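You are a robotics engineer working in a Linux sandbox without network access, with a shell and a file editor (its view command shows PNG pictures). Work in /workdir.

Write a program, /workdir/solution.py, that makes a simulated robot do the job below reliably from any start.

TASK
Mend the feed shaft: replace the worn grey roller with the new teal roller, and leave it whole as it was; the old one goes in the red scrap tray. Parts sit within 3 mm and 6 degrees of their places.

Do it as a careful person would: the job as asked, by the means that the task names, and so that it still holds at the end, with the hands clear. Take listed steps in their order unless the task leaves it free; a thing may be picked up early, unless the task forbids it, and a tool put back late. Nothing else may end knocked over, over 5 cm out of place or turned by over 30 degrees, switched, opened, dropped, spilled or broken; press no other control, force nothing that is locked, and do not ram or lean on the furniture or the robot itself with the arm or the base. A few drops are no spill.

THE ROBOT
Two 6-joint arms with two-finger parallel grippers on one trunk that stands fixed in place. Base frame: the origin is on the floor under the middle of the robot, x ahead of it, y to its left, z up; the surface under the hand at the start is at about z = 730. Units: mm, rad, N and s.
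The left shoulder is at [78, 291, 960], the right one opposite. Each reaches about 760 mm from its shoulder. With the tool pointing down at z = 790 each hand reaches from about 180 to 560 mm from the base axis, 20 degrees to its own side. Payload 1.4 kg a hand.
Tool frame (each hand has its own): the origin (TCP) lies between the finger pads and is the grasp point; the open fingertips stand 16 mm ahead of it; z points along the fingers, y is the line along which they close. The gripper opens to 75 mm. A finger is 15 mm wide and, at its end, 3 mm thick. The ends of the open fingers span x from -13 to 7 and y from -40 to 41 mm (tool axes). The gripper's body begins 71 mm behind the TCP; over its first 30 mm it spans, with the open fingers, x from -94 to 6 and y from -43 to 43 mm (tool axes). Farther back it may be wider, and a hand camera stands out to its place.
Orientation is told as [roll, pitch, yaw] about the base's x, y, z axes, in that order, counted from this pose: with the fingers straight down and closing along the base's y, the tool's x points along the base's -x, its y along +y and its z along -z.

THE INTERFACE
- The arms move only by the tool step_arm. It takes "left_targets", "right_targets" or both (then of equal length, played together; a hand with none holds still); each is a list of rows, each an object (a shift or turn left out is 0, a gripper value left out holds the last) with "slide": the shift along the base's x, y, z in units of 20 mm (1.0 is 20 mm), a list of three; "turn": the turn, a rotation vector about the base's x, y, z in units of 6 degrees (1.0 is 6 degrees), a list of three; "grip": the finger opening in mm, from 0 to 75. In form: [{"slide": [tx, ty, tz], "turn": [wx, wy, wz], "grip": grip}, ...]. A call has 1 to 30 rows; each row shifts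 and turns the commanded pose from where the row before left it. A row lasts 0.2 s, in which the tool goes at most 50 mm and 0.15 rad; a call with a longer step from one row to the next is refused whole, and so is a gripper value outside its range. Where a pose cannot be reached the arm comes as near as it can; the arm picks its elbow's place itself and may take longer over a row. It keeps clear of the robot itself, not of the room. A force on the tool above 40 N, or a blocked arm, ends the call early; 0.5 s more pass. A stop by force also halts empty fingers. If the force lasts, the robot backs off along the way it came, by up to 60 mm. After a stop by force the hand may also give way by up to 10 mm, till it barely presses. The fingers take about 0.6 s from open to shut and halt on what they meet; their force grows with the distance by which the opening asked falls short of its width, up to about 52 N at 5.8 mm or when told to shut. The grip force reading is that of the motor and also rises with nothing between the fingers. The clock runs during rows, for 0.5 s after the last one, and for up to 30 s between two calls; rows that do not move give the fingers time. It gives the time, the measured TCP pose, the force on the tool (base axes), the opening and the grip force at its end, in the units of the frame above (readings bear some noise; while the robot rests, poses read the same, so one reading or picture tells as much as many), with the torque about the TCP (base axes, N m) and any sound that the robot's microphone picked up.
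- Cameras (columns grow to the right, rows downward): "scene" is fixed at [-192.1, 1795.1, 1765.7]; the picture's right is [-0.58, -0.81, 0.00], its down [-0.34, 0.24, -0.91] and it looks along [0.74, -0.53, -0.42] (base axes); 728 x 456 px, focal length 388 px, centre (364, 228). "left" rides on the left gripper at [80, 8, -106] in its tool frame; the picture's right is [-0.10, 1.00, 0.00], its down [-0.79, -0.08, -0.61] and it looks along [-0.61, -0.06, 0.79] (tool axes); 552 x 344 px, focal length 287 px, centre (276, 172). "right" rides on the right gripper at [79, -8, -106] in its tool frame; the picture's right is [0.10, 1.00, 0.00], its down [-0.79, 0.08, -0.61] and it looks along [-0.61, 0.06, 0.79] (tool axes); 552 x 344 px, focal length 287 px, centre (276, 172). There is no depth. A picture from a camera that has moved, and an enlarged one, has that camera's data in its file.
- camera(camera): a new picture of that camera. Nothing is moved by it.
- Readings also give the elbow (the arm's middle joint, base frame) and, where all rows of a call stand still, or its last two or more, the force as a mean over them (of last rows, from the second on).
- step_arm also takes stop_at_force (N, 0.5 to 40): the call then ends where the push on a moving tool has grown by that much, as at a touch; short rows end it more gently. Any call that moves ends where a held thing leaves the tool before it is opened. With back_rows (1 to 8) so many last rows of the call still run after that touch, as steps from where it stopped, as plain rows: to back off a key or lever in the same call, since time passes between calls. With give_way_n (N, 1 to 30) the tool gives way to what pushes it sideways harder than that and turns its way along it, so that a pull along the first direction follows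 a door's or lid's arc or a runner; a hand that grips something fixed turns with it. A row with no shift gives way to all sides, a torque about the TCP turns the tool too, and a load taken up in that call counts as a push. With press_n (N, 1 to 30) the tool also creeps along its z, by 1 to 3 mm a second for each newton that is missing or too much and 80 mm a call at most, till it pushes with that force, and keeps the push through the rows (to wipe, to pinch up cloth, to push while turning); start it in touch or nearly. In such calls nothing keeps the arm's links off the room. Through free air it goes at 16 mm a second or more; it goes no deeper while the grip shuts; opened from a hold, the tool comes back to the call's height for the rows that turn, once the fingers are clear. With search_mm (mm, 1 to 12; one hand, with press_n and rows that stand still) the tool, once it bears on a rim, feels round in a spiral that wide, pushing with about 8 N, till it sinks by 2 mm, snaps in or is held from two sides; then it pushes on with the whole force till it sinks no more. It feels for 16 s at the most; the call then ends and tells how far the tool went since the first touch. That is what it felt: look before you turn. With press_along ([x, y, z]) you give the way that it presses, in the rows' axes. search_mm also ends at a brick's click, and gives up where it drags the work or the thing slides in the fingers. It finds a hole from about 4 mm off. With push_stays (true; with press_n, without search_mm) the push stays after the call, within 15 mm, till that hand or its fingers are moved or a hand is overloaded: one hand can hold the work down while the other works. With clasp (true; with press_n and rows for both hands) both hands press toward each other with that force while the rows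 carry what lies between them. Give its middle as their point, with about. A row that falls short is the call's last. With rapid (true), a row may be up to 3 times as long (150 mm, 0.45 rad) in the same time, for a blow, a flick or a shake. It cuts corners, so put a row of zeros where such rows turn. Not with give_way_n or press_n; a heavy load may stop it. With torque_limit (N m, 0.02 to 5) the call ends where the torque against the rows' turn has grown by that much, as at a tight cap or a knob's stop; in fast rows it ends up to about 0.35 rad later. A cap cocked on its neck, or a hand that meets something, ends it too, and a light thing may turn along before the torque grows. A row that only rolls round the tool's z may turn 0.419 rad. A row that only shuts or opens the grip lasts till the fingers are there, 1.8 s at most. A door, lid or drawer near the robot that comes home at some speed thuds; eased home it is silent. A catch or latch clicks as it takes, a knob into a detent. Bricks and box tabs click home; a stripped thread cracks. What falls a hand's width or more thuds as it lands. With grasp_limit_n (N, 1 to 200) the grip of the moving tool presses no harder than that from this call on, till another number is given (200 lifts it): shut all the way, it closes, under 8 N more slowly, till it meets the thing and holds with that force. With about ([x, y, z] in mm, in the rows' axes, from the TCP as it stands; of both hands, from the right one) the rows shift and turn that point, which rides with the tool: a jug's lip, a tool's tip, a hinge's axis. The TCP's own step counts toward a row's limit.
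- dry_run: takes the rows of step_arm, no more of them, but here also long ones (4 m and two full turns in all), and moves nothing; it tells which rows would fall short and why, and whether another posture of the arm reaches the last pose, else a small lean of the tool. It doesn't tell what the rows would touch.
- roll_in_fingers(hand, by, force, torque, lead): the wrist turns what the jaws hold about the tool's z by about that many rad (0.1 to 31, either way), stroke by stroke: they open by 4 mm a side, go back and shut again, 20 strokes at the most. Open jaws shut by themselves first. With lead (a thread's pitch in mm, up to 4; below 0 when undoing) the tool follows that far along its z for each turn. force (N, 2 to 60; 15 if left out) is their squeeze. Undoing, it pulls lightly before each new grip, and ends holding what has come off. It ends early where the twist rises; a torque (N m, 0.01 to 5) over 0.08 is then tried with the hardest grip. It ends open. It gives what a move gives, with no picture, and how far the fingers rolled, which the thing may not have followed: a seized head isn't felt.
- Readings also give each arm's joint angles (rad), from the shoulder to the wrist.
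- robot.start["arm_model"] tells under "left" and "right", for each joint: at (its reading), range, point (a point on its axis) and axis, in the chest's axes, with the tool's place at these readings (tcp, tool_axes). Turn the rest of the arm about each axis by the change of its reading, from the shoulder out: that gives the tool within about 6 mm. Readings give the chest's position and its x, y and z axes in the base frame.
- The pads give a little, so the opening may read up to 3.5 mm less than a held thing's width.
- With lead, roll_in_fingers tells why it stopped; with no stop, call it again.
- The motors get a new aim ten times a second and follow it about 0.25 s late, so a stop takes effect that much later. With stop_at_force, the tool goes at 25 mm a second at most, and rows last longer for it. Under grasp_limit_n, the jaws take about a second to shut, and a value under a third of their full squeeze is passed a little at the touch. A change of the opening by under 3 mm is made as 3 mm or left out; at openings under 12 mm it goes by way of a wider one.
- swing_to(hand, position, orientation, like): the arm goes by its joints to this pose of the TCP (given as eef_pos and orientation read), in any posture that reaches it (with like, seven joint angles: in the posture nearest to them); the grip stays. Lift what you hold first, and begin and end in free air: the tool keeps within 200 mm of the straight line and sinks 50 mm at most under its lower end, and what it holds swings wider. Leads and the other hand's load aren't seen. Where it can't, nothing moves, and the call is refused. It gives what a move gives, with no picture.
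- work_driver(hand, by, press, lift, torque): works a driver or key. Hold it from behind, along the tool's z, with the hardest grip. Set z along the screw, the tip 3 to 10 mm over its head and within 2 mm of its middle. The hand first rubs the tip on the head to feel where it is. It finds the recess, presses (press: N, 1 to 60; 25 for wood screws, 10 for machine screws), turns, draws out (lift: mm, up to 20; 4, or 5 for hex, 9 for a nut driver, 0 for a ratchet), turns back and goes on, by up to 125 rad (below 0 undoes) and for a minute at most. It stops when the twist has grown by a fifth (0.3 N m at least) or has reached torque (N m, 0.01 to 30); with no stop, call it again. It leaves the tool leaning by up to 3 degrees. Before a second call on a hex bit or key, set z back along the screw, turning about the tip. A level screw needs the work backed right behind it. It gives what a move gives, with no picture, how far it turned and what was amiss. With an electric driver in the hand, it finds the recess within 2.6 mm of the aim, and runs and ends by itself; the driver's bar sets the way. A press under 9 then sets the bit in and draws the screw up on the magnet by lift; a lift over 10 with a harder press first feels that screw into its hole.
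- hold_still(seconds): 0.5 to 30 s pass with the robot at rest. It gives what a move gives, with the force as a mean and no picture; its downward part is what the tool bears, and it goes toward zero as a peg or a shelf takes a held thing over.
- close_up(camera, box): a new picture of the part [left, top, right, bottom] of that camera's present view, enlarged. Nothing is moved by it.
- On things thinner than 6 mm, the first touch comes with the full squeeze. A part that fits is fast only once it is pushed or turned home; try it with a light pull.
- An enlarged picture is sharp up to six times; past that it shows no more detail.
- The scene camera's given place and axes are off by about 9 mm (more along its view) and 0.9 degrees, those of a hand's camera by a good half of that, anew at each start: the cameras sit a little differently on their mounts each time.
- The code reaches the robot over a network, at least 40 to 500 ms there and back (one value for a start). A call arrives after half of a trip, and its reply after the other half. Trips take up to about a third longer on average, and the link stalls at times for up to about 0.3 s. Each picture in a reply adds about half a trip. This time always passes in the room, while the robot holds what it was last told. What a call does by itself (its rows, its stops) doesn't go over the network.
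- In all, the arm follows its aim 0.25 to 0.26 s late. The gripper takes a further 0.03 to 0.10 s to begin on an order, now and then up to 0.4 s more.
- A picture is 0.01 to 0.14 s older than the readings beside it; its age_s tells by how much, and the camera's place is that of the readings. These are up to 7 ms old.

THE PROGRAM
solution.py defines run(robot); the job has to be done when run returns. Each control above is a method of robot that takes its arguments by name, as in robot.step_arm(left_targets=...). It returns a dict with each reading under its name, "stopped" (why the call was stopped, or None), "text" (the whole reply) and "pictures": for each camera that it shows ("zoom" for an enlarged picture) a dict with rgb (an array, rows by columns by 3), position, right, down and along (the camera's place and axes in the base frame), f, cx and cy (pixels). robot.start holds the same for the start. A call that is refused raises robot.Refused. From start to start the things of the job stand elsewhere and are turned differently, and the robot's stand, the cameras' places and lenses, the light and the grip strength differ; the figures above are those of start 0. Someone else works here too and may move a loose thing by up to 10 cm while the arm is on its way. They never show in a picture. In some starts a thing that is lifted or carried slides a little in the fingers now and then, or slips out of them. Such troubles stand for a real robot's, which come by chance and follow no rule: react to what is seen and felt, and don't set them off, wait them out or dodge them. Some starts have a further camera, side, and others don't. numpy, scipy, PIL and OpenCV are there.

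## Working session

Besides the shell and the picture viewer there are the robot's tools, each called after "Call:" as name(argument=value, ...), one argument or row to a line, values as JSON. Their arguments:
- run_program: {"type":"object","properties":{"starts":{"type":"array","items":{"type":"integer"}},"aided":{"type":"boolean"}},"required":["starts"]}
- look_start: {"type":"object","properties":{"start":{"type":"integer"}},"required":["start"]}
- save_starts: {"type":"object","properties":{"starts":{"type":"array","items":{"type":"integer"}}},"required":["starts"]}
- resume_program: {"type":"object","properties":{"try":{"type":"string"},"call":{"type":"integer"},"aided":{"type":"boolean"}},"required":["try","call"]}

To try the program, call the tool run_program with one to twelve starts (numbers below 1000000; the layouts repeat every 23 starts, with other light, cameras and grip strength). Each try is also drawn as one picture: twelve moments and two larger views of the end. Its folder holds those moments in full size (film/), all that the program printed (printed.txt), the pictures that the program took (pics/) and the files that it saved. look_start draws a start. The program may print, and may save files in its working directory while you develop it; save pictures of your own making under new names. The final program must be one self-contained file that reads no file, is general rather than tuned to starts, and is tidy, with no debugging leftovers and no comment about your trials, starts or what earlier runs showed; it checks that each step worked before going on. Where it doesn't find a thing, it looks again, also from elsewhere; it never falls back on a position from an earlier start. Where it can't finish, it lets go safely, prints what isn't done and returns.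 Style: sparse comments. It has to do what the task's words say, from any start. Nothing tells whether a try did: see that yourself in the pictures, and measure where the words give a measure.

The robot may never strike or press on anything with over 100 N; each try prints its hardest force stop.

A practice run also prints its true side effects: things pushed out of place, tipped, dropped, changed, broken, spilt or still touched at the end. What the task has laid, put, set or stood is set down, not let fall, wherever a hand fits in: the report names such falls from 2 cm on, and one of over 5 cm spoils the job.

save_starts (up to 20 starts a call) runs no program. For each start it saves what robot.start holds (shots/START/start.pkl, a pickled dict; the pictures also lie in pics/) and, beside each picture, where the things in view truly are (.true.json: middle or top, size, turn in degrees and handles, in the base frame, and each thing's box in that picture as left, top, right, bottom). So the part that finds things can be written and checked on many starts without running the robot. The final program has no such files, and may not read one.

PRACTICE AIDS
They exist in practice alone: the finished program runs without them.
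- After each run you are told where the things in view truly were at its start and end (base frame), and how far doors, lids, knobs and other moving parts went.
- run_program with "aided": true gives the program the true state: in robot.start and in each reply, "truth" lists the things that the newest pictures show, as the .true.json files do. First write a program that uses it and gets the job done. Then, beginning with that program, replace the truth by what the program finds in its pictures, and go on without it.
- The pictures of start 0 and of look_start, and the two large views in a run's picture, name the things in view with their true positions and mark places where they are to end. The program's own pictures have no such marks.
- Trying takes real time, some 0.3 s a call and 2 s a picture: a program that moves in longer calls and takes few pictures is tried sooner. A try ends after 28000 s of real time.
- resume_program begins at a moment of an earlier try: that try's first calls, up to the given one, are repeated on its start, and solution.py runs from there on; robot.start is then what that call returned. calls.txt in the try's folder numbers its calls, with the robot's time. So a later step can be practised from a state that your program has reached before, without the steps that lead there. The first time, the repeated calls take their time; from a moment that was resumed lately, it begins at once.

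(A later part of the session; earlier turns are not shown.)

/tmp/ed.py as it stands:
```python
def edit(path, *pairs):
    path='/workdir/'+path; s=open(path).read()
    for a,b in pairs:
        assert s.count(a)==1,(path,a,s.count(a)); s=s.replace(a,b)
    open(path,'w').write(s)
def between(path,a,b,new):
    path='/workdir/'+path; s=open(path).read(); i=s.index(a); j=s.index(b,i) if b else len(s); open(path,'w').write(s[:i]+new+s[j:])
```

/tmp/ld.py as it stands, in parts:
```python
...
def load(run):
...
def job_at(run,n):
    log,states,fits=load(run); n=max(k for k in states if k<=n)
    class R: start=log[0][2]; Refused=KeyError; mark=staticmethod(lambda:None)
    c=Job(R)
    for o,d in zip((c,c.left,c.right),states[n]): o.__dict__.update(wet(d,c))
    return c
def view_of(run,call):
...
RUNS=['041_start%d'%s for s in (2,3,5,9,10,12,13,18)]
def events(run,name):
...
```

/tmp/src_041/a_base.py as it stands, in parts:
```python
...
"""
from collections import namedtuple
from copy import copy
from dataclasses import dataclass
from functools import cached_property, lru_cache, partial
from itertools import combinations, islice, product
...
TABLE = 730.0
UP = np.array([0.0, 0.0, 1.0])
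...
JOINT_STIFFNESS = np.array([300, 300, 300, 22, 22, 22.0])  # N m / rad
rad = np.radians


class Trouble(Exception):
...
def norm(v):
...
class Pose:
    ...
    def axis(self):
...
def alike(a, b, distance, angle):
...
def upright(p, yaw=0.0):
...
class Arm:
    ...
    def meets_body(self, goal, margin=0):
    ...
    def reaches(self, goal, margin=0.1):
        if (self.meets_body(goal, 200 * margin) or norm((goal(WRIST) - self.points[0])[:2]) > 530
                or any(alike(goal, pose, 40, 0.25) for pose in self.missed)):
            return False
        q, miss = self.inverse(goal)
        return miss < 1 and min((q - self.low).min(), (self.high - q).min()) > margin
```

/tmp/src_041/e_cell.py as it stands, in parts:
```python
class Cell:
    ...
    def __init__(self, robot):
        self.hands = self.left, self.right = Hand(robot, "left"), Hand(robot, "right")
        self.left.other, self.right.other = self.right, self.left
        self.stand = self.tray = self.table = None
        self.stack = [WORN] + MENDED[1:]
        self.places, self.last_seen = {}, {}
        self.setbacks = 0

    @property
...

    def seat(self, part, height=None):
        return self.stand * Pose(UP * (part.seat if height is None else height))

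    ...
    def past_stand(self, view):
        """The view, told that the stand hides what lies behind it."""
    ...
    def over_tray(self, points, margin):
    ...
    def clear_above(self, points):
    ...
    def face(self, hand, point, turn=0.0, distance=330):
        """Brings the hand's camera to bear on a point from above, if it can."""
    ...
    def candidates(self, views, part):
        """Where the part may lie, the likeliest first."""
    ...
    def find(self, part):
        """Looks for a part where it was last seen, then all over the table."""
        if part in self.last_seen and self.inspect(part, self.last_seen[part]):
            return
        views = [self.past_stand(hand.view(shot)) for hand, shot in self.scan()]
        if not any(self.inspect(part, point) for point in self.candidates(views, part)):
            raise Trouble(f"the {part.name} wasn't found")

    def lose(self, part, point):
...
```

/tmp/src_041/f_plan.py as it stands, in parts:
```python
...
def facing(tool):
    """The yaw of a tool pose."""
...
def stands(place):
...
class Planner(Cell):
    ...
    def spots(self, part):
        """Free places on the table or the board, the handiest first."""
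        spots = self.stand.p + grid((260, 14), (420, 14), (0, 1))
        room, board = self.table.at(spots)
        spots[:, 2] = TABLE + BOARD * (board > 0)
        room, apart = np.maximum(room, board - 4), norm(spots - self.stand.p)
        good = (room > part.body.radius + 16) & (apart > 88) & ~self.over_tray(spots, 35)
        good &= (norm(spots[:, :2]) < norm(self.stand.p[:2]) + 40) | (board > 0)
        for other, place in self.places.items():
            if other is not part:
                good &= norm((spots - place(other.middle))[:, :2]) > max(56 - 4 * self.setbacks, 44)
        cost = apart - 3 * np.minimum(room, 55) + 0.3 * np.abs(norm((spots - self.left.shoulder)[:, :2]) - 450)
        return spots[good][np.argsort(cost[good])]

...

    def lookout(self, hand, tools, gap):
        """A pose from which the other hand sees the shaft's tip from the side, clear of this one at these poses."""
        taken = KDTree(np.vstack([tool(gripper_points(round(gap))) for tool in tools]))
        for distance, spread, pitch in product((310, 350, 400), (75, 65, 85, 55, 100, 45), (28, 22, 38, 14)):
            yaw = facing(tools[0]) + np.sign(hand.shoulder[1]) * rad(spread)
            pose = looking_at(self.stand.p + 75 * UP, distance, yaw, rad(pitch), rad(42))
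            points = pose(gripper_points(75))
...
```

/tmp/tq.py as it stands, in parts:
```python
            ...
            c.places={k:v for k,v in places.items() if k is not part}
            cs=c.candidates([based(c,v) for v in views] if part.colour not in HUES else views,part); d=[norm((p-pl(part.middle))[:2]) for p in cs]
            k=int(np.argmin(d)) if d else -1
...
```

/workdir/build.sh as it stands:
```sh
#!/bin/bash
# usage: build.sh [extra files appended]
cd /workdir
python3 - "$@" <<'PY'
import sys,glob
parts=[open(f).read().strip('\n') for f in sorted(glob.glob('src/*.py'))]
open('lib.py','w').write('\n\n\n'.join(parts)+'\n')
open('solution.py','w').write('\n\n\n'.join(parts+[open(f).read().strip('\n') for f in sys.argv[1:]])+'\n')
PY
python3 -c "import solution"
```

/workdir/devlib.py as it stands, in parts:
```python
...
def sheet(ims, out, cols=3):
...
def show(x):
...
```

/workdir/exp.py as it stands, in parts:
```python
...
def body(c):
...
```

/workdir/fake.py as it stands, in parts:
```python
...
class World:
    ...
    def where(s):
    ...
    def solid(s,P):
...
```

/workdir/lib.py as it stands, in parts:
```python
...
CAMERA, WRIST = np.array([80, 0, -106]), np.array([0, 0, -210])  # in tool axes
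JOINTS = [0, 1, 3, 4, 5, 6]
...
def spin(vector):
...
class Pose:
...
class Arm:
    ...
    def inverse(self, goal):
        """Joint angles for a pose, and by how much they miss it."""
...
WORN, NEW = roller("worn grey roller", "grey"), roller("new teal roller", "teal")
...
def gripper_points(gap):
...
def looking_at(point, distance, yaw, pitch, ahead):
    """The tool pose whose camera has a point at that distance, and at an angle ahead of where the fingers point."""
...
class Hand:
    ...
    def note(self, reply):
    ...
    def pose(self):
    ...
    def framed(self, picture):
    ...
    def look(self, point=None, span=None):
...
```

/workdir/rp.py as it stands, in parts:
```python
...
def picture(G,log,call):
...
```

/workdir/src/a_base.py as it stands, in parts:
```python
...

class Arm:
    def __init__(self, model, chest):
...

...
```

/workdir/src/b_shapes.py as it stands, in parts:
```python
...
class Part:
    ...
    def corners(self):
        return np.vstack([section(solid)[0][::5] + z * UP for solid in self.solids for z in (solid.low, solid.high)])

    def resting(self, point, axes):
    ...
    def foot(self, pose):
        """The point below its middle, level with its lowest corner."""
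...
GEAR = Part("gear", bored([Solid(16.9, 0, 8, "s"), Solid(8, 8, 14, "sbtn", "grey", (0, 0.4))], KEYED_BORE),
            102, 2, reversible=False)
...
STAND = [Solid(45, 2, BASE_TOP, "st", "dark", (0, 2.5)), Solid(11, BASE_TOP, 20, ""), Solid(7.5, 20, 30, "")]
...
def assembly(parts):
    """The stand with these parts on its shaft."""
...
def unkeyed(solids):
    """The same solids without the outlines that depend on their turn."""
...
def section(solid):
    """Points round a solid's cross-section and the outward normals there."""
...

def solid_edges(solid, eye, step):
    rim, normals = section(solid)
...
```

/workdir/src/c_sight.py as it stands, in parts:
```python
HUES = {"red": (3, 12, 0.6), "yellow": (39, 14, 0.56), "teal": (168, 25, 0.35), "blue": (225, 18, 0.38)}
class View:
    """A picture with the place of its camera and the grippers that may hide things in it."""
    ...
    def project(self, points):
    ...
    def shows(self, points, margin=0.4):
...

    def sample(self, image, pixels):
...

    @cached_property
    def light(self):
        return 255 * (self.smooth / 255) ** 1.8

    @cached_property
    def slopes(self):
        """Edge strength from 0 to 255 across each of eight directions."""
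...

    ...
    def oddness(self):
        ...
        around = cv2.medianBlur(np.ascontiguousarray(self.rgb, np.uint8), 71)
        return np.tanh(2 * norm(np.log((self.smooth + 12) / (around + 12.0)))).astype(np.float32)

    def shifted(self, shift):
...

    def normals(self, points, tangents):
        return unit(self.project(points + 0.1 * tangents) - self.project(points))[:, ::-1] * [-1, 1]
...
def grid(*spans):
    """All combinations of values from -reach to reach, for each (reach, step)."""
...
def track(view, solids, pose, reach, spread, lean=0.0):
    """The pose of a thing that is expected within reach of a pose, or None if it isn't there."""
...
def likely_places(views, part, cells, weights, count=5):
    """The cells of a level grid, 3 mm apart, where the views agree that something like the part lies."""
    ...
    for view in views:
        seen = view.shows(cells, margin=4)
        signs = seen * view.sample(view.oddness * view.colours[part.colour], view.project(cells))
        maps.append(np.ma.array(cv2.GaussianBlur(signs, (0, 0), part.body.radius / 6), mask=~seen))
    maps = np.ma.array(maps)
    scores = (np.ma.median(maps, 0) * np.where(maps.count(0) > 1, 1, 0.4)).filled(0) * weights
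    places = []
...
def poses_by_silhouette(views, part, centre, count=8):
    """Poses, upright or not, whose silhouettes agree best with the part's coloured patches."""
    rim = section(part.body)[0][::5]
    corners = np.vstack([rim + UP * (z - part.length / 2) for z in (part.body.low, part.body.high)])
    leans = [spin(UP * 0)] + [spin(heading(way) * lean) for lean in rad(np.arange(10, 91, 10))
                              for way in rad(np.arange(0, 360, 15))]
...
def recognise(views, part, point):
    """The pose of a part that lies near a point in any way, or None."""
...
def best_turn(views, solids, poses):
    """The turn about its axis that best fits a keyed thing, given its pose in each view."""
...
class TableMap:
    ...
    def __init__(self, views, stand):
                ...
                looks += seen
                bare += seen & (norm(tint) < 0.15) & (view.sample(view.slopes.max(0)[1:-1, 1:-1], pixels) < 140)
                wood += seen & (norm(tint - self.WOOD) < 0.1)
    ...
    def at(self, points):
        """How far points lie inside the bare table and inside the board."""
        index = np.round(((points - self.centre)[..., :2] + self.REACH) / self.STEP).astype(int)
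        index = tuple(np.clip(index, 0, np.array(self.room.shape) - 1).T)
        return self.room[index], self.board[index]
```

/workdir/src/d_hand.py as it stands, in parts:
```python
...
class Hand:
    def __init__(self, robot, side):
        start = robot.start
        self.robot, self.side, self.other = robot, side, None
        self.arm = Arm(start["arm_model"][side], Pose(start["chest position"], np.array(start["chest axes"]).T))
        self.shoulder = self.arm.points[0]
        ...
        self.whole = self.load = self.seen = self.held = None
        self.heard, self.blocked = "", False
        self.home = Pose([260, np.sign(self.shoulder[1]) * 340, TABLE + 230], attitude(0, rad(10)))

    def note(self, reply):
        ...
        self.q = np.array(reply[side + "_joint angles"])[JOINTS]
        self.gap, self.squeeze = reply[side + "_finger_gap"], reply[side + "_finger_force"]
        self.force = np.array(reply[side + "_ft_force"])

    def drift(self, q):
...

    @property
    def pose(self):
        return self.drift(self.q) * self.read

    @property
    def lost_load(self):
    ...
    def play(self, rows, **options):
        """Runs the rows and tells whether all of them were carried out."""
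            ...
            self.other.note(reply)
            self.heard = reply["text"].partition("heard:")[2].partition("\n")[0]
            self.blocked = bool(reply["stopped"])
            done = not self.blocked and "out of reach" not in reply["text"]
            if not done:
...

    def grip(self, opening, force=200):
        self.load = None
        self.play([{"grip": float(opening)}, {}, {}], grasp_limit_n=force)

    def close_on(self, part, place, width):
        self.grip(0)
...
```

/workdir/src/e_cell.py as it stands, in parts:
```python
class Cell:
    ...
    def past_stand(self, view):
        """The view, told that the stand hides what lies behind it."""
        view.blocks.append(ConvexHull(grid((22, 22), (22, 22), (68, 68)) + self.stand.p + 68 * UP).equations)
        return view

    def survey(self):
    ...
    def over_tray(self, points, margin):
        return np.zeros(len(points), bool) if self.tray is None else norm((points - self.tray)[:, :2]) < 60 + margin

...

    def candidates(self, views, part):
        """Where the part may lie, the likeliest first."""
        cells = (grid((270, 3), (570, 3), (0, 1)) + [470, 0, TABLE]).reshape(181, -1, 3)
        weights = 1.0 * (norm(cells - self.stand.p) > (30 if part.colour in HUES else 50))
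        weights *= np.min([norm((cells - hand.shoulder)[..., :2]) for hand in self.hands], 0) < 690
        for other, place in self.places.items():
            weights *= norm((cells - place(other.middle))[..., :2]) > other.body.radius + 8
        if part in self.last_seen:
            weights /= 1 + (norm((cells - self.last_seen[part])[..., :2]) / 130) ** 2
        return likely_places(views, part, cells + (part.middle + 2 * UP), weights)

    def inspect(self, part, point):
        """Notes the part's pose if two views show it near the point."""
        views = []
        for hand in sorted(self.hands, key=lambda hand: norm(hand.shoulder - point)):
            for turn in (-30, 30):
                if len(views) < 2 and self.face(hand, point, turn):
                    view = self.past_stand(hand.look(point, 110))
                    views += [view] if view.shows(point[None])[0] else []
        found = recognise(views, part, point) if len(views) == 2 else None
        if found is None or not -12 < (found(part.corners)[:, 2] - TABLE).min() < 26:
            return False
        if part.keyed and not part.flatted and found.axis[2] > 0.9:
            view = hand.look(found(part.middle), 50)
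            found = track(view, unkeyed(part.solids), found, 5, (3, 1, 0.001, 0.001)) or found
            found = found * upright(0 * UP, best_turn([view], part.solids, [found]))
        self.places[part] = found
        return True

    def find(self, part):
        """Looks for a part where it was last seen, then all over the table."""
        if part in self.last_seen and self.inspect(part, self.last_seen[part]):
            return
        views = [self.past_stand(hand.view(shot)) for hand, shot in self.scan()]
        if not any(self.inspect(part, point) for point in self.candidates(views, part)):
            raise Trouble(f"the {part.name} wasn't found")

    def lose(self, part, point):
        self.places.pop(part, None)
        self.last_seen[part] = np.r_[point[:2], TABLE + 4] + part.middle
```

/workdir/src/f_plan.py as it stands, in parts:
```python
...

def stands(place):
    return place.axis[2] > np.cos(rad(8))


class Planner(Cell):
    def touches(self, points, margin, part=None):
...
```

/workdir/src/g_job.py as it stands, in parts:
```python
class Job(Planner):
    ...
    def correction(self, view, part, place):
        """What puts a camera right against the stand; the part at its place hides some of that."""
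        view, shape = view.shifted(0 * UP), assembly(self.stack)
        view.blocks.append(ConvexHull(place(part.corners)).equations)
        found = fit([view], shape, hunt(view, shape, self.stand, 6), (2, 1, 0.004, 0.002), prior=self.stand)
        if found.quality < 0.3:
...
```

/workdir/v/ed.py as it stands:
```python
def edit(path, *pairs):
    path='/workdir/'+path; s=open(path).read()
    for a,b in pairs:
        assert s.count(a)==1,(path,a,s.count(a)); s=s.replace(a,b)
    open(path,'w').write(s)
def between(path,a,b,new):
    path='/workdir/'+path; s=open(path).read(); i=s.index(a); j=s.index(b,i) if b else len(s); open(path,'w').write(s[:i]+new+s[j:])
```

```bash
cd /workdir; cat > /tmp/e1.py <<'EOF'
exec(open('/tmp/ed.py').read())
between('src/e_cell.py','    def candidates(self','    def find(self','''    def candidates(self, views, part):
        """Where the part may lie, the likeliest first."""
        cells = (grid((270, 3), (570, 3), (0, 1)) + [470, 0, TABLE]).reshape(181, -1, 3)
        weights = 1.0 * (norm(cells - self.stand.p) > 30)
        weights *= np.min([norm((cells - hand.shoulder)[..., :2]) for hand in self.hands], 0) < 690
        if part.colour not in HUES:
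            views = [view.without(self.stand(corners_of(STAND[:1]))) for view in views]
            room = np.maximum(*self.table.at(cells))
            weights *= np.where(self.over_tray(cells, -12), 0.7, np.clip(room / 16, 0.1, 1))
        for other, place in self.places.items():
            weights *= norm((cells - place(other.middle))[..., :2]) > other.body.radius + 12
        if part in self.last_seen:
            weights /= 1 + (norm((cells - self.last_seen[part])[..., :2]) / 200) ** 2
        return likely_places(views, part, cells + (part.middle + 2 * UP), weights)

    def two_views(self, point):
        """Close views of a point from different sides, as (hand, view)."""
        for hand, turn in product(sorted(self.hands, key=lambda hand: norm(hand.shoulder - point)), (-30, 30)):
            if self.face(hand, point, turn):
                view = self.past_stand(hand.look(point, 110))
                if view.shows(point[None])[0]:
                    yield hand, view

    def inspect(self, part, point):
        """Notes the part's pose if two views show it near the point."""
        for _ in range(2):
            views = list(islice(self.two_views(point), 2))
            found = recognise([view for _, view in views], part, point) if len(views) == 2 else None
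            if found is None or not -12 < part.foot(found)[2] - TABLE < 26:
                return False
            expected, point = point, found(part.middle)
            if norm(point - expected) < 18:
                break
        if part is GEAR and stands(found):
            view = views[-1][0].look(point, 50)
            found = track(view, unkeyed(part.solids), found, 5, (3, 1, 0.001, 0.001))
            if not found:
                return False
            found = found * upright(0 * UP, best_turn([view], part.solids, [found]))
        self.places[part] = found
        return True

''')
edit('src/e_cell.py',
('''        view.blocks.append(ConvexHull(grid((22, 22), (22, 22), (68, 68)) + self.stand.p + 68 * UP).equations)
        return view
''','''        return view.without(grid((22, 22), (22, 22), (68, 68)) + self.stand.p + 68 * UP)
'''),
('''        return np.zeros(len(points), bool) if self.tray is None else norm((points - self.tray)[:, :2]) < 60 + margin''',
'''        tray = np.inf if self.tray is None else self.tray
        return norm((points - tray)[..., :2]) < 60 + margin'''))
edit('src/c_sight.py',
('''    def normals(self, points, tangents):''','''    def without(self, corners):
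        """The same view, not to be trusted where a convex thing hides it."""
        view = copy(self)
        view.blocks = [*self.blocks, ConvexHull(corners).equations]
        return view

    def normals(self, points, tangents):'''),
('''        index = tuple(np.clip(index, 0, np.array(self.room.shape) - 1).T)''',
'''        index = tuple(np.moveaxis(np.clip(index, 0, np.array(self.room.shape) - 1), -1, 0))'''))
edit('src/b_shapes.py',
('''        return np.vstack([section(solid)[0][::5] + z * UP for solid in self.solids for z in (solid.low, solid.high)])
''','''        return corners_of(self.solids)
'''),
('''def solid_edges(solid''','''def corners_of(solids):
    return np.vstack([section(solid)[0][::5] + z * UP for solid in solids for z in (solid.low, solid.high)])


def solid_edges(solid'''))
edit('src/c_sight.py',('''    rim = section(part.body)[0][::5]
    corners = np.vstack([rim + UP * (z - part.length / 2) for z in (part.body.low, part.body.high)])
''','''    corners = corners_of([part.body]) - part.middle
'''))
edit('src/g_job.py',('''        view, shape = view.shifted(0 * UP), assembly(self.stack)
        view.blocks.append(ConvexHull(place(part.corners)).equations)
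''','''        view, shape = view.without(place(part.corners)), assembly(self.stack)
'''))
edit('src/f_plan.py',('''def stands(place):
    return place.axis[2] > np.cos(rad(8))


''',''))
edit('src/a_base.py',('''class Arm:''','''def stands(place):
    return place.axis[2] > np.cos(rad(8))


class Arm:'''))
EOF
python3 /tmp/e1.py; ./build.sh; sed -i 's/cs=c.candidates(\[based(c,v) for v in views\] if part.colour not in HUES else views,part)/cs=c.candidates(views,part)/' /tmp/tq.py; python3 /tmp/tq.py
```

```text
start2 135 teal:0(5) cap:0(1) gear:MISS [array([302., -63.]), array([395.,  -6.]), array([566., -45.]), array([ 302., -105.]), array([359., -33.])] feed:0(25)
start9 155 teal:0(8) cap:0(4) gear:3(6) feed:0(19)
start9 516 cap:0(4) grey:1(17) gear:MISS [array([ 707., -342.]), array([302., 225.]), array([587., 231.]), array([506., 315.]), array([407.,  24.])]
start9 573 cap:0(4) grey:MISS [array([374.,  45.]), array([ 707., -342.]), array([392.,  18.]), array([395., 111.]), array([686.,  39.])] gear:MISS [array([377.,  48.]), array([ 707., -342.]), array([419.,  15.]), array([587., 231.]), array([539., 291.])]
```

```bash
cd /workdir; cat > /tmp/tq2.py <<'EOF'
exec(open('/tmp/ld.py').read())
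run='041_start2'; log=load(run)[0]
calls=[i for i in range(134,150) if log[i][0]=='camera'][:6]; print(calls)
c=job_at(run,calls[-1]); views=[c.past_stand(view_of(run,i)) for i in calls]
cells = (grid((270, 1.5), (400, 1.5), (0, 1)) + [470, 0, TABLE]).reshape(361, -1, 3)+9*UP
ims=[]
for v in views:
    im=v.sample(v.rgb,v.project(cells))*v.shows(cells)[...,None]; im=np.ascontiguousarray(im[::-1,::-1,::-1])
    ims.append(im)
sheet(ims,'/workdir/v/a.png',3); print({show(k):v.p for k,v in c.places.items()})
EOF
python3 /tmp/tq2.py
```

```text
[135, 137, 139, 142, 144, 146]
{'teal': array([597.56, -51.44, 739.32]), 'cap': array([424.79,  36.81, 734.42]), 'gear': array([327.98, -15.47, 731.74]), 'feed': array([315.07, -84.71, 733.04])}
```

View /workdir/v/a.png

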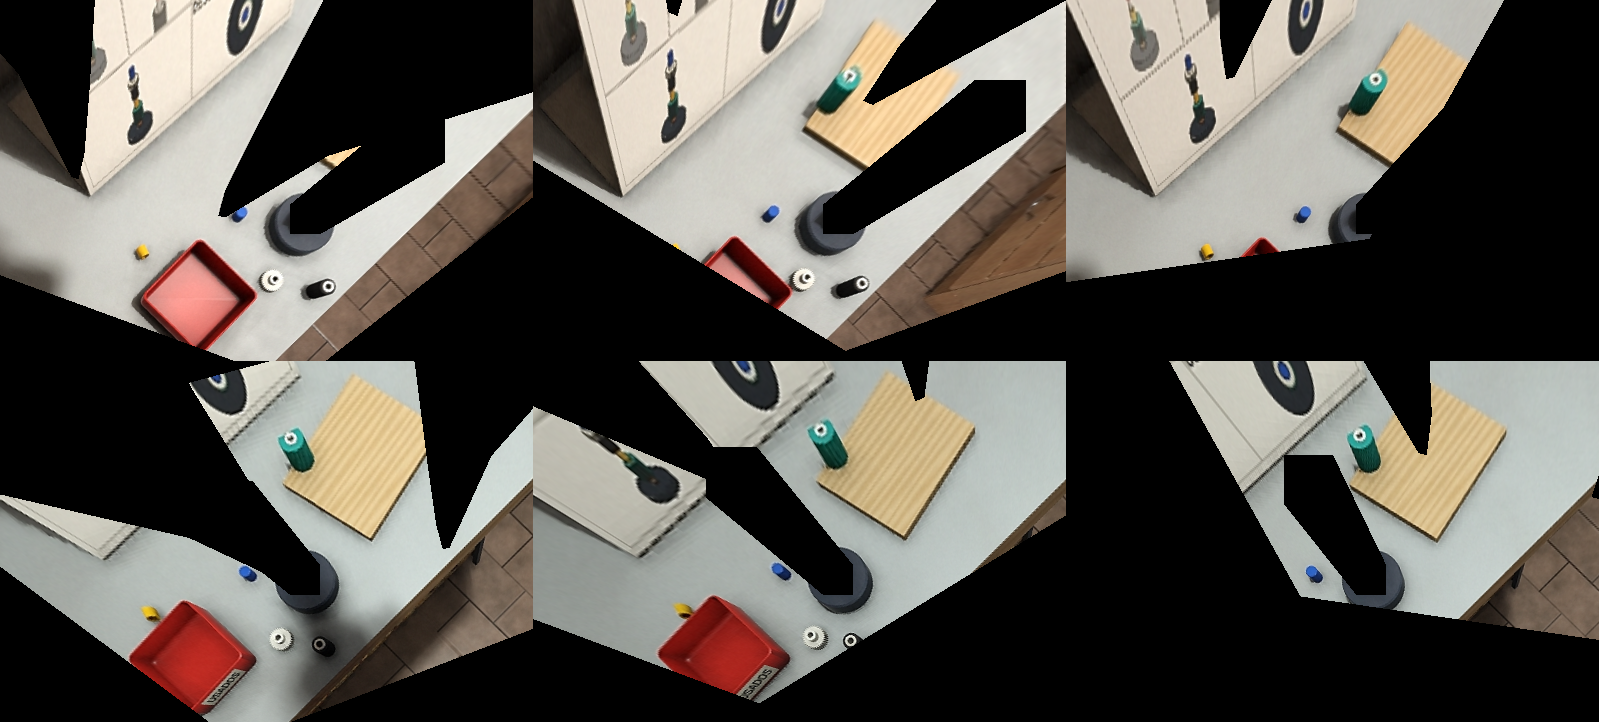

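```bash
cd /workdir; cat > /tmp/e1.py <<'EOF'
exec(open('/tmp/ed.py').read())
between('src/e_cell.py','    def candidates(self','    def two_views','''    def candidates(self, views, part):
        """Where the part may lie, the likeliest first."""
        cells = (grid((270, 3), (570, 3), (0, 1)) + [470, 0, TABLE]).reshape(181, -1, 3)
        weights = 1.0 * (norm(cells - self.stand.p) > 30)
        weights *= np.min([norm((cells - hand.shoulder)[..., :2]) for hand in self.hands], 0) < 690
        if part.colour not in HUES:
            known = [place(other.corners) for other, place in self.places.items()] + [self.stand(corners_of(STAND))]
            views = [reduce(View.without, known, view) for view in views]
            weights *= np.where(self.over_tray(cells, -12), 0.7, np.clip(np.maximum(*self.table.at(cells)) / 16, 0.05, 1))
        for point in self.tried:
            weights[norm((cells - point)[..., :2]) < 25] *= 0.3
        if part in self.last_seen:
            weights /= 1 + (norm((cells - self.last_seen[part])[..., :2]) / 200) ** 2
        return likely_places(views, part, cells + (part.middle + 2 * UP), weights)

''')
edit('src/e_cell.py',
('''        if not any(self.inspect(part, point) for point in self.candidates(views, part)):
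            raise Trouble(f"the {part.name} wasn't found")
''','''        for point in self.candidates(views, part):
            if self.inspect(part, point):
                return self.tried.clear()
            self.tried.append(point)
        raise Trouble(f"the {part.name} wasn't found")
'''),
('''        self.places, self.last_seen = {}, {}
''','''        self.places, self.last_seen = {}, {}
        self.tried, self.avoided = [], []  # places searched in vain, and places where something was in the way
'''))
edit('src/a_base.py',('lru_cache, partial','lru_cache, partial, reduce'))
edit('src/c_sight.py',
('''        return np.tanh(2 * norm(np.log((self.smooth + 12) / (around + 12.0)))).astype(np.float32)
''','''        contrast = np.tanh(2 * norm(np.log((self.smooth + 12) / (around + 12.0))))
        return np.float32(0.5 * contrast + 0.5 * self.texture / 255)
'''),
('''    @cached_property
    def colours(self):''','''    @cached_property
    def texture(self):
        return self.slopes.max(0)[1:-1, 1:-1]

    @cached_property
    def colours(self):'''),
('view.sample(view.slopes.max(0)[1:-1, 1:-1], pixels)','view.sample(view.texture, pixels)'),
('seen = view.shows(cells, margin=4)\n        signs','seen = view.shows(cells, margin=7)\n        signs'))
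EOF
python3 /tmp/e1.py; ./build.sh; python3 /tmp/tq.py
```

```text
start2 135 teal:0(1) cap:0(1) gear:2(6) feed:0(18)
start9 155 teal:0(2) cap:0(4) gear:0(6) feed:0(19)
start9 516 cap:0(10) grey:MISS [array([668.,  63.]), array([578., 234.]), array([599., 207.]), array([248., 123.]), array([551., 267.])] gear:2(6)
start9 573 cap:0(4) grey:MISS [array([374.,  39.]), array([668.,  60.]), array([689.,  33.]), array([647.,  87.]), array([584., 228.])] gear:MISS [array([377.,  39.]), array([410.,  15.]), array([668.,  63.]), array([587., 231.]), array([692.,  33.])]
```

```bash
cd /workdir; cat > /tmp/tq2.py <<'EOF'
exec(open('/tmp/ld.py').read())
run='041_start9'; log=load(run)[0]
calls=[i for i in range(573,590) if log[i][0]=='camera'][:6]; print(calls)
c=job_at(run,calls[-1]); views=[c.past_stand(view_of(run,i)) for i in calls]
cells = (grid((270, 1.5), (400, 1.5), (0, 1)) + [470, 0, TABLE]).reshape(361, -1, 3)+9*UP
known = [place(other.corners) for other, place in c.places.items()] + [c.stand(corners_of(STAND))]
views = [reduce(View.without, known, view) for view in views]
ims=[]; room=np.maximum(*c.table.at(cells))
for v in views:
    im=v.sample(v.rgb,v.project(cells))*v.shows(cells,7)[...,None]; im[np.abs(room-2)<2.5]=(0,255,0); im=np.ascontiguousarray(im[::-1,::-1,::-1])
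    ims.append(im)
sheet(ims,'/workdir/v/a.png',3); print({show(k):v.p for k,v in c.places.items()})
EOF
python3 /tmp/tq2.py
```

```text
[573, 575, 577, 580, 582, 584]
{'cap': array([445.36, 169.82, 733.24]), 'grey': array([269.26, 206.07, 753.59])}
```

View /workdir/v/a.png

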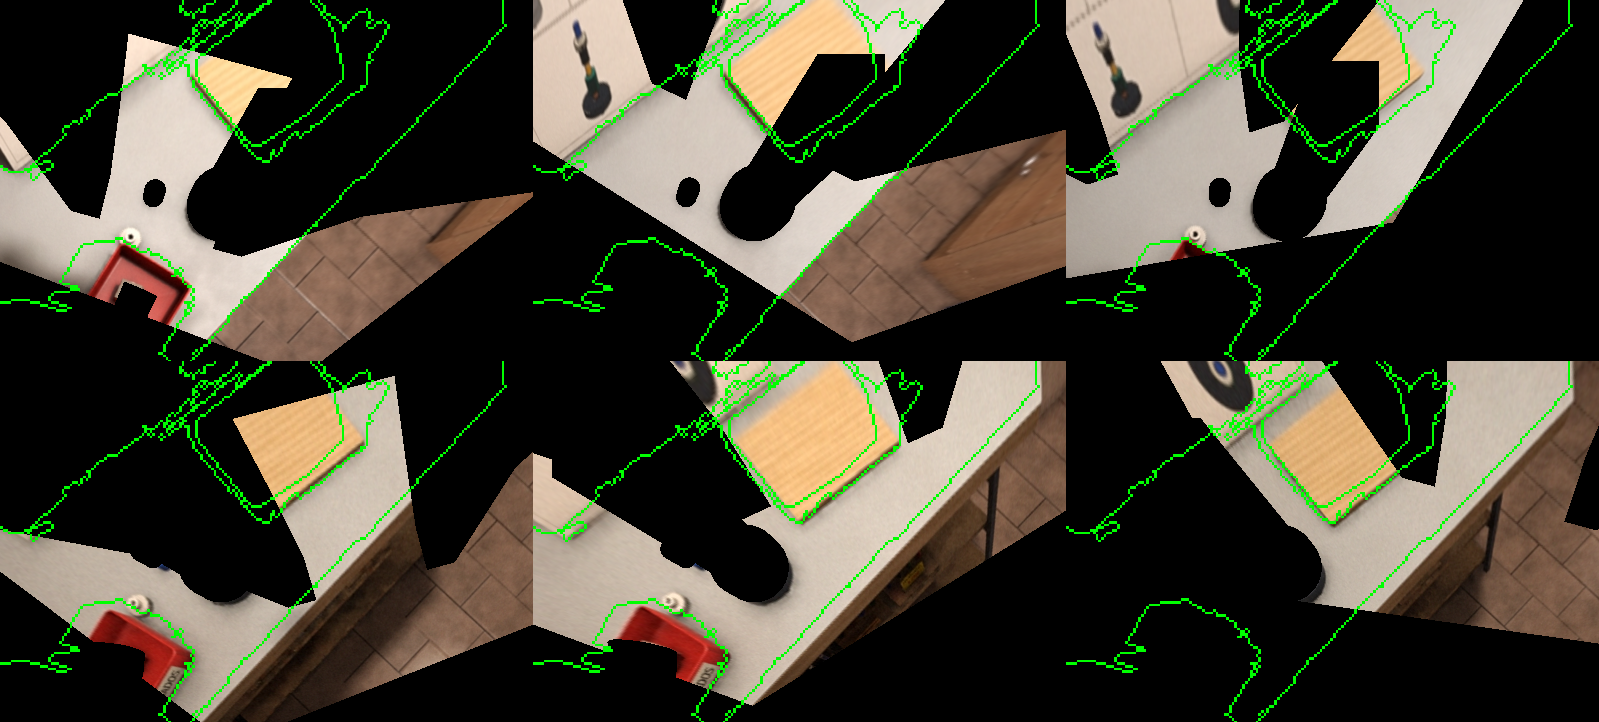

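```bash
cd /workdir; cat > /tmp/e1.py <<'EOF'
exec(open('/tmp/ed.py').read())
edit('src/e_cell.py',
('''            weights *= np.where(self.over_tray(cells, -12), 0.7, np.clip(np.maximum(*self.table.at(cells)) / 16, 0.05, 1))
''','''            room, board = self.table.at(cells)
            weights *= np.where(self.over_tray(cells, 55) | (board > -12), 1, np.clip(room / 24, 0.05, 1))
            weights *= np.clip((norm(cells - self.stand.p) - 45) / 25, 0, 1)
'''))
edit('src/c_sight.py',
('''    scores = (np.ma.median(maps, 0) * np.where(maps.count(0) > 1, 1, 0.4)).filled(0) * weights''',
'''    scores = (np.ma.median(maps, 0) * np.minimum(maps.count(0) / 3, 1)).filled(0) * weights'''))
EOF
python3 /tmp/e1.py; ./build.sh; python3 /tmp/tq.py; cat > /tmp/tq3.py <<'EOF'
exec(open('/tmp/ld.py').read())
for run in RUNS:
    log=load(run)[0]; calls=[i for i in range(1,20) if log[i][0]=='camera'][:6]; n=events(run,'survey')[0][0]
    c=job_at(run,n); views=[c.past_stand(c.hands[k//3].view(c.hands[k//3].framed(rp.picture(G,log,i))._replace(**{}) if 0 else None)) if 0 else None for k,i in enumerate(calls)]
    views=[]
    for i in calls:
        j=job_at(run,i)
        for h,g in zip(j.hands,c.hands): h.offsets,h.mount=g.offsets,g.mount
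        h=getattr(j,log[i][1]['camera']); views.append(c.past_stand(h.view(h.framed(rp.picture(G,log,i)))))
    old=c.last_seen.pop(NEW,None); print(run,old,c.candidates(views,NEW)[:2])
EOF
python3 /tmp/tq3.py
```

```text
start2 135 teal:0(1) cap:0(1) gear:3(6) feed:0(18)
start9 155 teal:0(2) cap:0(4) gear:0(6) feed:0(19)
start9 516 cap:0(10) grey:0(15) gear:2(10)
start9 573 cap:0(4) grey:MISS [array([359., 165.]), array([263., 123.]), array([371.,  33.]), array([668.,  60.]), array([662., 111.])] gear:MISS [array([359., 177.]), array([266., 135.]), array([680.,  69.]), array([698.,  42.]), array([590.,  93.])]
041_start2 [590. -54. 747.] [array([599., -54., 747.]), array([572., -36., 747.])]
041_start3 [ 422. -285.  747.] [array([ 428., -288.,  747.]), array([ 401., -270.,  747.])]
041_start5 [ 575. -213.  747.] [array([ 572., -213.,  747.]), array([ 602., -225.,  747.])]
041_start9 [ 635. -105.  747.] [array([ 635., -105.,  747.]), array([ 653., -132.,  747.])]
041_start10 [ 518. -228.  747.] [array([ 509., -225.,  747.]), array([ 539., -213.,  747.])]
041_start12 [ 548. -267.  747.] [array([ 551., -267.,  747.]), array([ 581., -279.,  747.])]
041_start13 [ 620. -150.  747.] [array([ 623., -150.,  747.]), array([ 653., -138.,  747.])]
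041_start18 [ 389. -180.  747.] [array([ 389., -180.,  747.]), array([ 422., -180.,  747.])]
```

```bash
cd /workdir; cat > /tmp/e1.py <<'EOF'
exec(open('/tmp/ed.py').read())
edit('src/c_sight.py',
('''        signs = seen * view.sample(view.oddness * view.colours[part.colour], view.project(cells))
''','''        coloured = cv2.erode(view.colours[part.colour], np.ones((5, 5) if part.colour == "grey" else (1, 1)))
        signs = seen * view.sample(view.oddness * coloured, view.project(cells))
'''))
EOF
python3 /tmp/e1.py; ./build.sh; python3 /tmp/tq.py
```

```text
start2 135 teal:0(1) cap:0(1) gear:1(6) feed:0(18)
start9 155 teal:0(2) cap:0(4) gear:3(4) feed:0(19)
start9 516 cap:0(10) grey:1(15) gear:1(9)
start9 573 cap:0(4) grey:MISS [array([359., 165.]), array([371.,  33.]), array([668.,  60.]), array([662., 111.]), array([692.,  36.])] gear:MISS [array([359., 174.]), array([680.,  69.]), array([698.,  42.]), array([662.,  96.]), array([389.,  12.])]
```

```bash
cd /workdir; cat > /tmp/tq2.py <<'EOF'
exec(open('/tmp/ld.py').read())
run='041_start9'; log=load(run)[0]
calls=[i for i in range(573,590) if log[i][0]=='camera'][:6]; print(calls)
c=job_at(run,calls[-1]); views=[c.past_stand(view_of(run,i)) for i in calls]
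cells = (grid((90, .6), (90, .6), (0, 1)) + [370, 180, TABLE]).reshape(301, -1, 3)+9*UP
ims=[]
for v in [views[k] for k in (0,2,3,4)]:
    im=v.sample(v.rgb,v.project(cells))*v.shows(cells,7)[...,None]; s=v.sample(v.oddness*cv2.erode(v.colours['grey'],np.ones((5,5))),v.project(cells))
    ims.append(np.vstack([np.ascontiguousarray(im[::-1,::-1,::-1]),np.uint8(255*s[::-1,::-1,None]*[1,1,1])]))
sheet(ims,'/workdir/v/a.png',4)
EOF
python3 /tmp/tq2.py
```

```text
[573, 575, 577, 580, 582, 584]
```

View /workdir/v/a.png

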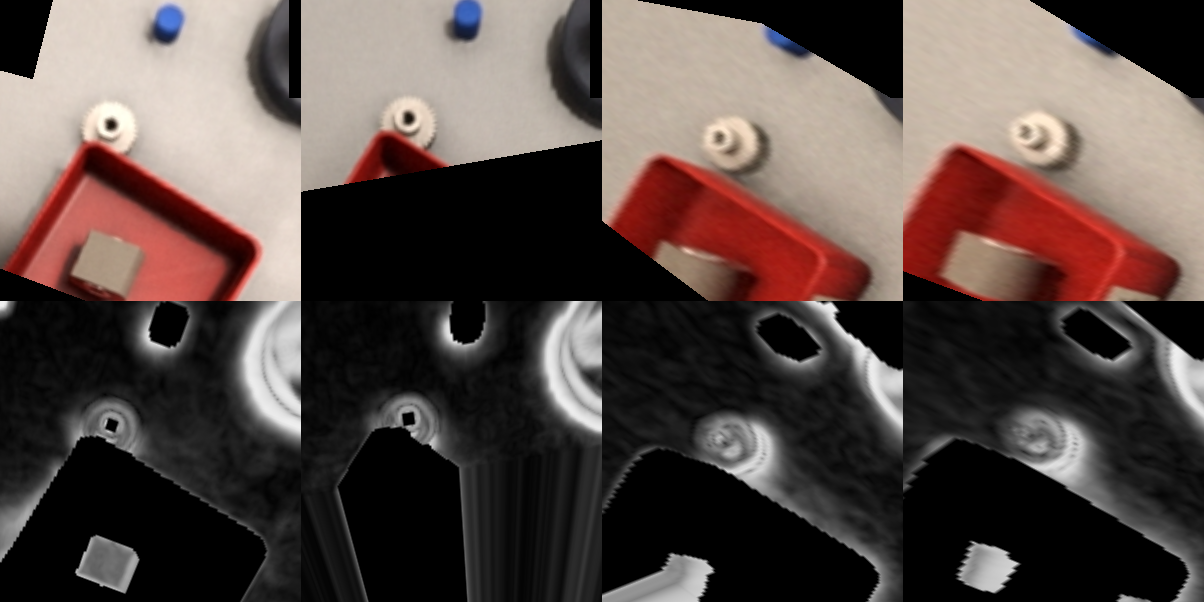

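```bash
cd /workdir; sed -i 's/0.5 \* contrast + 0.5 \* self.texture \/ 255/0.2 * contrast + 0.8 * self.texture \/ 255/' src/c_sight.py; ./build.sh; python3 /tmp/tq.py; python3 /tmp/tq3.py; cat > /tmp/el.py <<'EOF'
import pickle,numpy as np,glob
for f in sorted(glob.glob('/workdir/runs/041_*/rec.pkl')):
    log=pickle.load(open(f,'rb'))
    o=[]
    for side in ('left','right'):
        q=np.array([[i,r[side+'_joint angles'][3]] for i,(n,k,r) in enumerate(log) if n=='step_arm' and side+'_targets' in k])
        o.append(' '.join('%d:%.2f'%tuple(x) for x in q[np.argsort(q[:,1])[:5]]))
    print(f[18:-8],o)
print(log[0][2]['arm_model']['left']['range'])
EOF
python3 /tmp/el.py
```

```text
start2 135 teal:0(4) cap:0(4) gear:1(6) feed:0(18)
start9 155 teal:0(2) cap:0(4) gear:3(4) feed:0(19)
start9 516 cap:0(4) grey:MISS [array([671.,  72.]), array([668., 105.]), array([371., 177.]), array([266., 126.]), array([635., 114.])] gear:1(9)
start9 573 cap:0(1) grey:MISS [array([662., 111.]), array([371.,  30.]), array([359., 165.]), array([668.,  69.]), array([692.,  42.])] gear:MISS [array([362., 171.]), array([668.,  90.]), array([701.,  57.]), array([374.,  27.]), array([668.,  57.])]
041_start2 [590. -54. 747.] [array([602., -51., 747.]), array([572., -63., 747.])]
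041_start3 [ 422. -285.  747.] [array([ 431., -288.,  747.]), array([ 404., -270.,  747.])]
041_start5 [ 575. -213.  747.] [array([ 563., -210.,  747.]), array([ 596., -216.,  747.])]
041_start9 [ 635. -105.  747.] [array([ 635., -105.,  747.]), array([ 653., -132.,  747.])]
041_start10 [ 518. -228.  747.] [array([ 509., -225.,  747.]), array([ 539., -213.,  747.])]
041_start12 [ 548. -267.  747.] [array([ 548., -264.,  747.]), array([ 578., -276.,  747.])]
041_start13 [ 620. -150.  747.] [array([ 626., -153.,  747.]), array([ 593., -150.,  747.])]
041_start18 [ 389. -180.  747.] [array([ 386., -183.,  747.]), array([ 419., -180.,  747.])]
start10 ['327:0.26 294:0.30 349:0.31 240:0.32 348:0.33', '27:0.45 29:1.12 33:1.12 35:1.21 37:1.52']
start12 ['347:0.45 110:0.93 345:0.95 346:0.96 231:0.97', '163:0.91 159:0.91 160:0.93 161:0.94 162:0.94']
start13 ['465:1.18 466:1.18 578:1.19 577:1.19 368:1.19', '33:0.48 158:0.65 160:0.67 166:0.67 162:0.72']
start18 ['238:0.41 301:0.47 300:0.47 295:0.49 147:1.02', '370:0.30 236:0.81 367:0.86 362:0.86 365:0.87']
start2 ['453:0.63 452:0.63 451:0.71 474:0.71 475:0.72', '178:0.70 33:0.72 180:0.74 184:0.77 181:0.79']
start3 ['219:0.51 393:0.54 257:0.88 362:0.88 325:0.89', '169:1.06 176:1.10 171:1.13 174:1.15 175:1.15']
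start5 ['406:1.08 405:1.08 515:1.10 514:1.10 381:1.11', '197:1.09 193:1.09 198:1.11 194:1.11 184:1.13']
start9 ['400:0.38 402:0.49 403:0.59 40:0.70 42:0.71', '222:0.29 221:0.31 253:0.81 247:0.81 217:0.87']
[[-2.58309, 3.01942], [-1.53589, 2.05949], [0.0, 0.0], [0.03491, 3.05433], [-1.53589, 1.53589], [0.03491, 3.10669], [-2.05949, 2.05949]]
```

```bash
cd /workdir; sed -i 's/0.2 \* contrast + 0.8 \* self.texture \/ 255/0.4 * contrast + 0.6 * self.texture \/ 255/' src/c_sight.py; ./build.sh; cat > /tmp/el.py <<'EOF'
exec(open('/tmp/ld.py').read())
for run in RUNS:
    log=load(run)[0]; o=[]
    for i,(n,k,r) in enumerate(log):
        for side in ('left','right'):
            if n=='step_arm' and side+'_targets' in k and r[side+'_joint angles'][3]<0.66 and len(o)<7:
                h=getattr(job_at(run,i),side); h.note(r); q,m=h.arm.inverse(h.pose); qc,mc=h.arm.inverse(h.command)
                o.append('%d%s %.2f ik %.2f cmd %.2f w%.0f'%(i,side[0],h.q[2],q[2],qc[2],norm((h.pose(WRIST)-h.shoulder)[:2])))
    print(run[4:],' | '.join(o))
EOF
python3 /tmp/el.py
```

```text
start2 452l 0.63 ik 0.65 cmd 0.61 w451 | 453l 0.63 ik 0.65 cmd 0.61 w451
start3 219l 0.51 ik 0.56 cmd 0.30 w440 | 393l 0.54 ik 0.58 cmd 0.42 w439
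start5 
start9 221r 0.31 ik 0.35 cmd 0.32 w490 | 222r 0.29 ik 0.34 cmd 0.32 w491 | 400l 0.38 ik 0.40 cmd 0.59 w509 | 402l 0.49 ik 0.51 cmd 0.64 w506 | 403l 0.59 ik 0.61 cmd 0.64 w504
start10 27r 0.45 ik 0.45 cmd 0.46 w461 | 182l 0.33 ik 0.34 cmd 0.39 w492 | 185l 0.44 ik 0.47 cmd 0.35 w489 | 186l 0.44 ik 0.46 cmd 0.35 w489 | 203l 0.53 ik 0.54 cmd 0.24 w487 | 204l 0.51 ik 0.53 cmd 0.24 w487 | 221l 0.37 ik 0.39 cmd 0.40 w492
start12 347l 0.45 ik 0.48 cmd 0.03 w445
start13 33r 0.48 ik 0.49 cmd 0.51 w458 | 158r 0.65 ik 0.66 cmd 0.68 w492
start18 238l 0.41 ik 0.39 cmd 0.49 w445 | 295l 0.49 ik 0.50 cmd 0.52 w442 | 300l 0.47 ik 0.49 cmd 0.52 w442 | 301l 0.47 ik 0.49 cmd 0.52 w442 | 370r 0.30 ik 0.34 cmd 0.03 w464
```

```bash
cd /workdir; cat > /tmp/e1.py <<'EOF'
exec(open('/tmp/ed.py').read())
edit('src/a_base.py',
('''        if (self.meets_body(goal, 200 * margin) or norm((goal(WRIST) - self.points[0])[:2]) > 530
                or any(alike(goal, pose, 40, 0.25) for pose in self.missed)):
            return False
        q, miss = self.inverse(goal)
        return miss < 1 and min((q - self.low).min(), (self.high - q).min()) > margin
''','''        if (self.meets_body(goal, 200 * margin) or norm(goal(WRIST) - self.points[0]) > 560
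                or any(alike(goal, pose, 40, 0.25) for pose in self.missed)):
            return False
        q, miss = self.inverse(goal)
        return miss < 1 and min(*(q - self.low), *(self.high - q), q[2] - LEAST_ELBOW_BEND) > margin
'''),
('''rad = np.radians
''','''LEAST_ELBOW_BEND = 0.48
rad = np.radians
'''))
edit('src/d_hand.py',
('''    def __init__(self, robot, side):
        start = robot.start
        self.robot, self.side, self.other = robot, side, None
''','''    def __init__(self, robot, side, sounds):
        start = robot.start
        self.robot, self.side, self.sounds, self.other = robot, side, sounds, None
'''),
('''        self.heard, self.blocked = "", False
''','''        self.blocked = False
'''),
('''            self.heard = reply["text"].partition("heard:")[2].partition("\\n")[0]
''','''            self.sounds += re.findall("snap|pop", " ".join(re.findall("heard:.*", reply["text"])))
'''),
('''    def close_on(self''','''    def squeeze(self, force):
        self.play([{"grip": 0.0}, {}], grasp_limit_n=force)

    def close_on(self'''),
('''        self.gap, self.squeeze = reply[side + "_finger_gap"], reply[side + "_finger_force"]
        self.force = np.array(reply[side + "_ft_force"])
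''','''        self.gap, self.force = reply[side + "_finger_gap"], np.array(reply[side + "_ft_force"])
'''),
('''    def grip(self, opening, force=200):
        self.load = None
        self.play([{"grip": float(opening)}, {}, {}], grasp_limit_n=force)
''','''    def grip(self, opening):
        self.load = None
        self.play([{"grip": float(opening)}, {}, {}], grasp_limit_n=200)
'''))
edit('src/a_base.py',('from collections import','import re\nfrom collections import'))
edit('src/e_cell.py',
('''        self.hands = self.left, self.right = Hand(robot, "left"), Hand(robot, "right")
''','''        self.sounds = ["snap"]  # the cap's snaps and pops so far; it starts out fast
        self.hands = self.left, self.right = Hand(robot, "left", self.sounds), Hand(robot, "right", self.sounds)
'''),
('''    def seat(self, part, height=None):''','''    @property
    def cap_fast(self):
        return self.sounds[-1] == "snap"

    def seat(self, part, height=None):'''))
edit('src/f_plan.py',
('''        cost = apart - 3 * np.minimum(room, 55)''','''        for point in self.avoided:
            good &= norm((spots - point)[:, :2]) > 45
        cost = apart - 3 * np.minimum(room, 55)'''))
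between('src/f_plan.py','    def lookout(self',None,'''    def lookouts(self, hand, tools, gap):
        """Poses from which the other hand sees the shaft's tip from the side, clear of this one at these poses."""
        taken = KDTree(np.vstack([tool(gripper_points(round(gap))) for tool in tools]))
        for distance, spread, pitch in product((310, 350, 400), (75, 65, 85, 55, 100, 45), (28, 22, 38, 14)):
            yaw = facing(tools[0]) + np.sign(hand.shoulder[1]) * rad(spread)
            pose = looking_at(self.stand.p + 75 * UP, distance, yaw, rad(pitch), rad(40))
            points = pose(gripper_points(75))
            if taken.query(points)[0].min() > 25 and self.clear_above(points) and hand.other.arm.reaches(pose, 0.05):
                yield pose
''')
EOF
python3 /tmp/e1.py; grep -n "heard" runs/041_start*/printed.txt | sed -E 's/.*heard/heard/' | sort | uniq -c; python3 - <<'EOF'
import pickle
log=pickle.load(open('/workdir/runs/041_start12/rec.pkl','rb'))
print(log[344][2]['text']); print(log[344][2].keys()); print(log[346][2]['text'] if log[346][0]!='step_arm' else [r['text'] for n,k,r in log if n=='camera'][-1])
EOF
```

```text
      8 heard: pop 
      1 heard: pop | stops so far: 2, the hardest at 42 N 
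      1 heard: pop | stops so far: 2, the hardest at 47 N 
      2 heard: snap 
      1 heard: snap | stops so far: 1, the hardest at 41 N 
      1 heard: snap | stops so far: 2, the hardest at 42 N 
      1 heard: snap | stops so far: 2, the hardest at 47 N 
      1 heard: snap | stops so far: 3, the hardest at 47 N 
      1 heard: snap | stops so far: 5, the hardest at 43 N 
      1 heard: thud | stopped in row 10 (left hand): the held thing left the tool 
      1 heard: thud, thud | stops so far: 1, the hardest at 40 N | stopped in row 10 (left hand): the held thing left the tool 
time_s: 620.2
left_eef_pos: [467.9, -77.1, 875.2]
left_orientation: [0.023, -0.539, -0.771]
left_ft_force: [-3.5, 4.2, 24.3]
left_mean force: [-3.29, 3.36, 24.48]
left_wrist_torque: [0.0, 0.02, -0.03]
left_finger_gap: 0.0
left_finger_force: 42.4
left_joint angles: [0.75, 0.857, 0.0, 1.07, 0.675, 1.583, -0.017]
left_elbow: [220.1, 149.8, 1133.0]
right_eef_pos: [258.3, -340.6, 961.5]
right_orientation: [0.014, -0.148, -0.094]
right_ft_force: [1.6, -0.5, -0.2]
right_mean force: [1.17, -0.21, 0.27]
right_wrist_torque: [-0.04, -0.05, -0.02]
right_finger_gap: 74.8
right_finger_force: 0.0
right_joint angles: [-0.202, -0.234, 0.0, 2.089, 1.14, 1.541, -0.108]
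right_elbow: [20.0, -292.1, 1217.0]
left joints allow a turn about the tool's z of: [2.094, -2.094]
chest position: [-0.4, -0.0, 960.2]
chest axes: [[1.0, 0.0, 0.0005], [0.0, 1.0, -0.0002], [-0.0005, 0.0002, 1.0]]
head pan, tilt: [0.07, 1.025]
heard: snap
dict_keys(['stopped', 'text', 'time_s', 'left_eef_pos', 'left_orientation', 'left_ft_force', 'left_mean force', 'left_wrist_torque', 'left_finger_gap', 'left_finger_force', 'left_joint angles', 'left_elbow', 'right_eef_pos', 'right_orientation', 'right_ft_force', 'right_mean force', 'right_wrist_torque', 'right_finger_gap', 'right_finger_force', 'right_joint angles', 'right_elbow', "left joints allow a turn about the tool's z of", 'chest position', 'chest axes', 'head pan, tilt', 'heard', 'pictures'])
taken
```

```bash
cd /workdir; cat > /tmp/el.py <<'EOF'
exec(open('/tmp/ld.py').read())
print([r['heard'] for n,k,r in load('041_start9')[0] if 'heard' in r][:4])
def chain(h,q):
    link,P=Pose(),[]
    for point,axis,angle in zip(h.arm.points,h.arm.axes,q-h.arm.at):
        P.append(link(point)); t=spin(axis*angle); link=link*Pose(point-t@point,t)
    T=link*h.arm.tool; return np.array(P+[T([0,0,-90])]),T
def dense(P): return np.vstack([np.linspace(a,b,12) for a,b in zip(P,P[1:])])
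for run in RUNS:
    log=load(run)[0]; c=job_at(run,5); o=[]
    for i,(n,k,r) in enumerate(log):
        if n!='step_arm': continue
        (A,TA),(B,TB)=[chain(h,np.array(r[h.side+'_joint angles'])[JOINTS]) for h in c.hands]
        D=norm(dense(A)[:,None]-dense(B)); a,b=np.unravel_index(D.argmin(),D.shape)
        o.append((D.min(),i,a/12,b/12,norm(TA(CAMERA)-TB(CAMERA)),norm(dense(B)-TA(CAMERA)).min(),norm(dense(A)-TB(CAMERA)).min(),'MEET' if 'meet the other' in r['text'] else ''))
    print(run[4:],' | '.join('%.0f @%d %.1f/%.1f cc%.0f %.0f %.0f %s'%x for x in sorted(o)[:1]+[x for x in o if x[-1]]))
print(A)
EOF
sed -i 's/c=Job(R)$/c=Job(R)/' /tmp/ld.py; ./build.sh; python3 /tmp/el.py
```

```text
['pop', 'thud, thud']Traceback (most recent call last):
  File "/tmp/el.py", line 10, in <module>
    log=load(run)[0]; c=job_at(run,5); o=[]
                        ~~~~~~^^^^^^^
  File "<string>", line 17, in job_at
  File "<string>", line 1485, in __init__
AttributeError: property 'cap_fast' of 'Job' object has no setter
```

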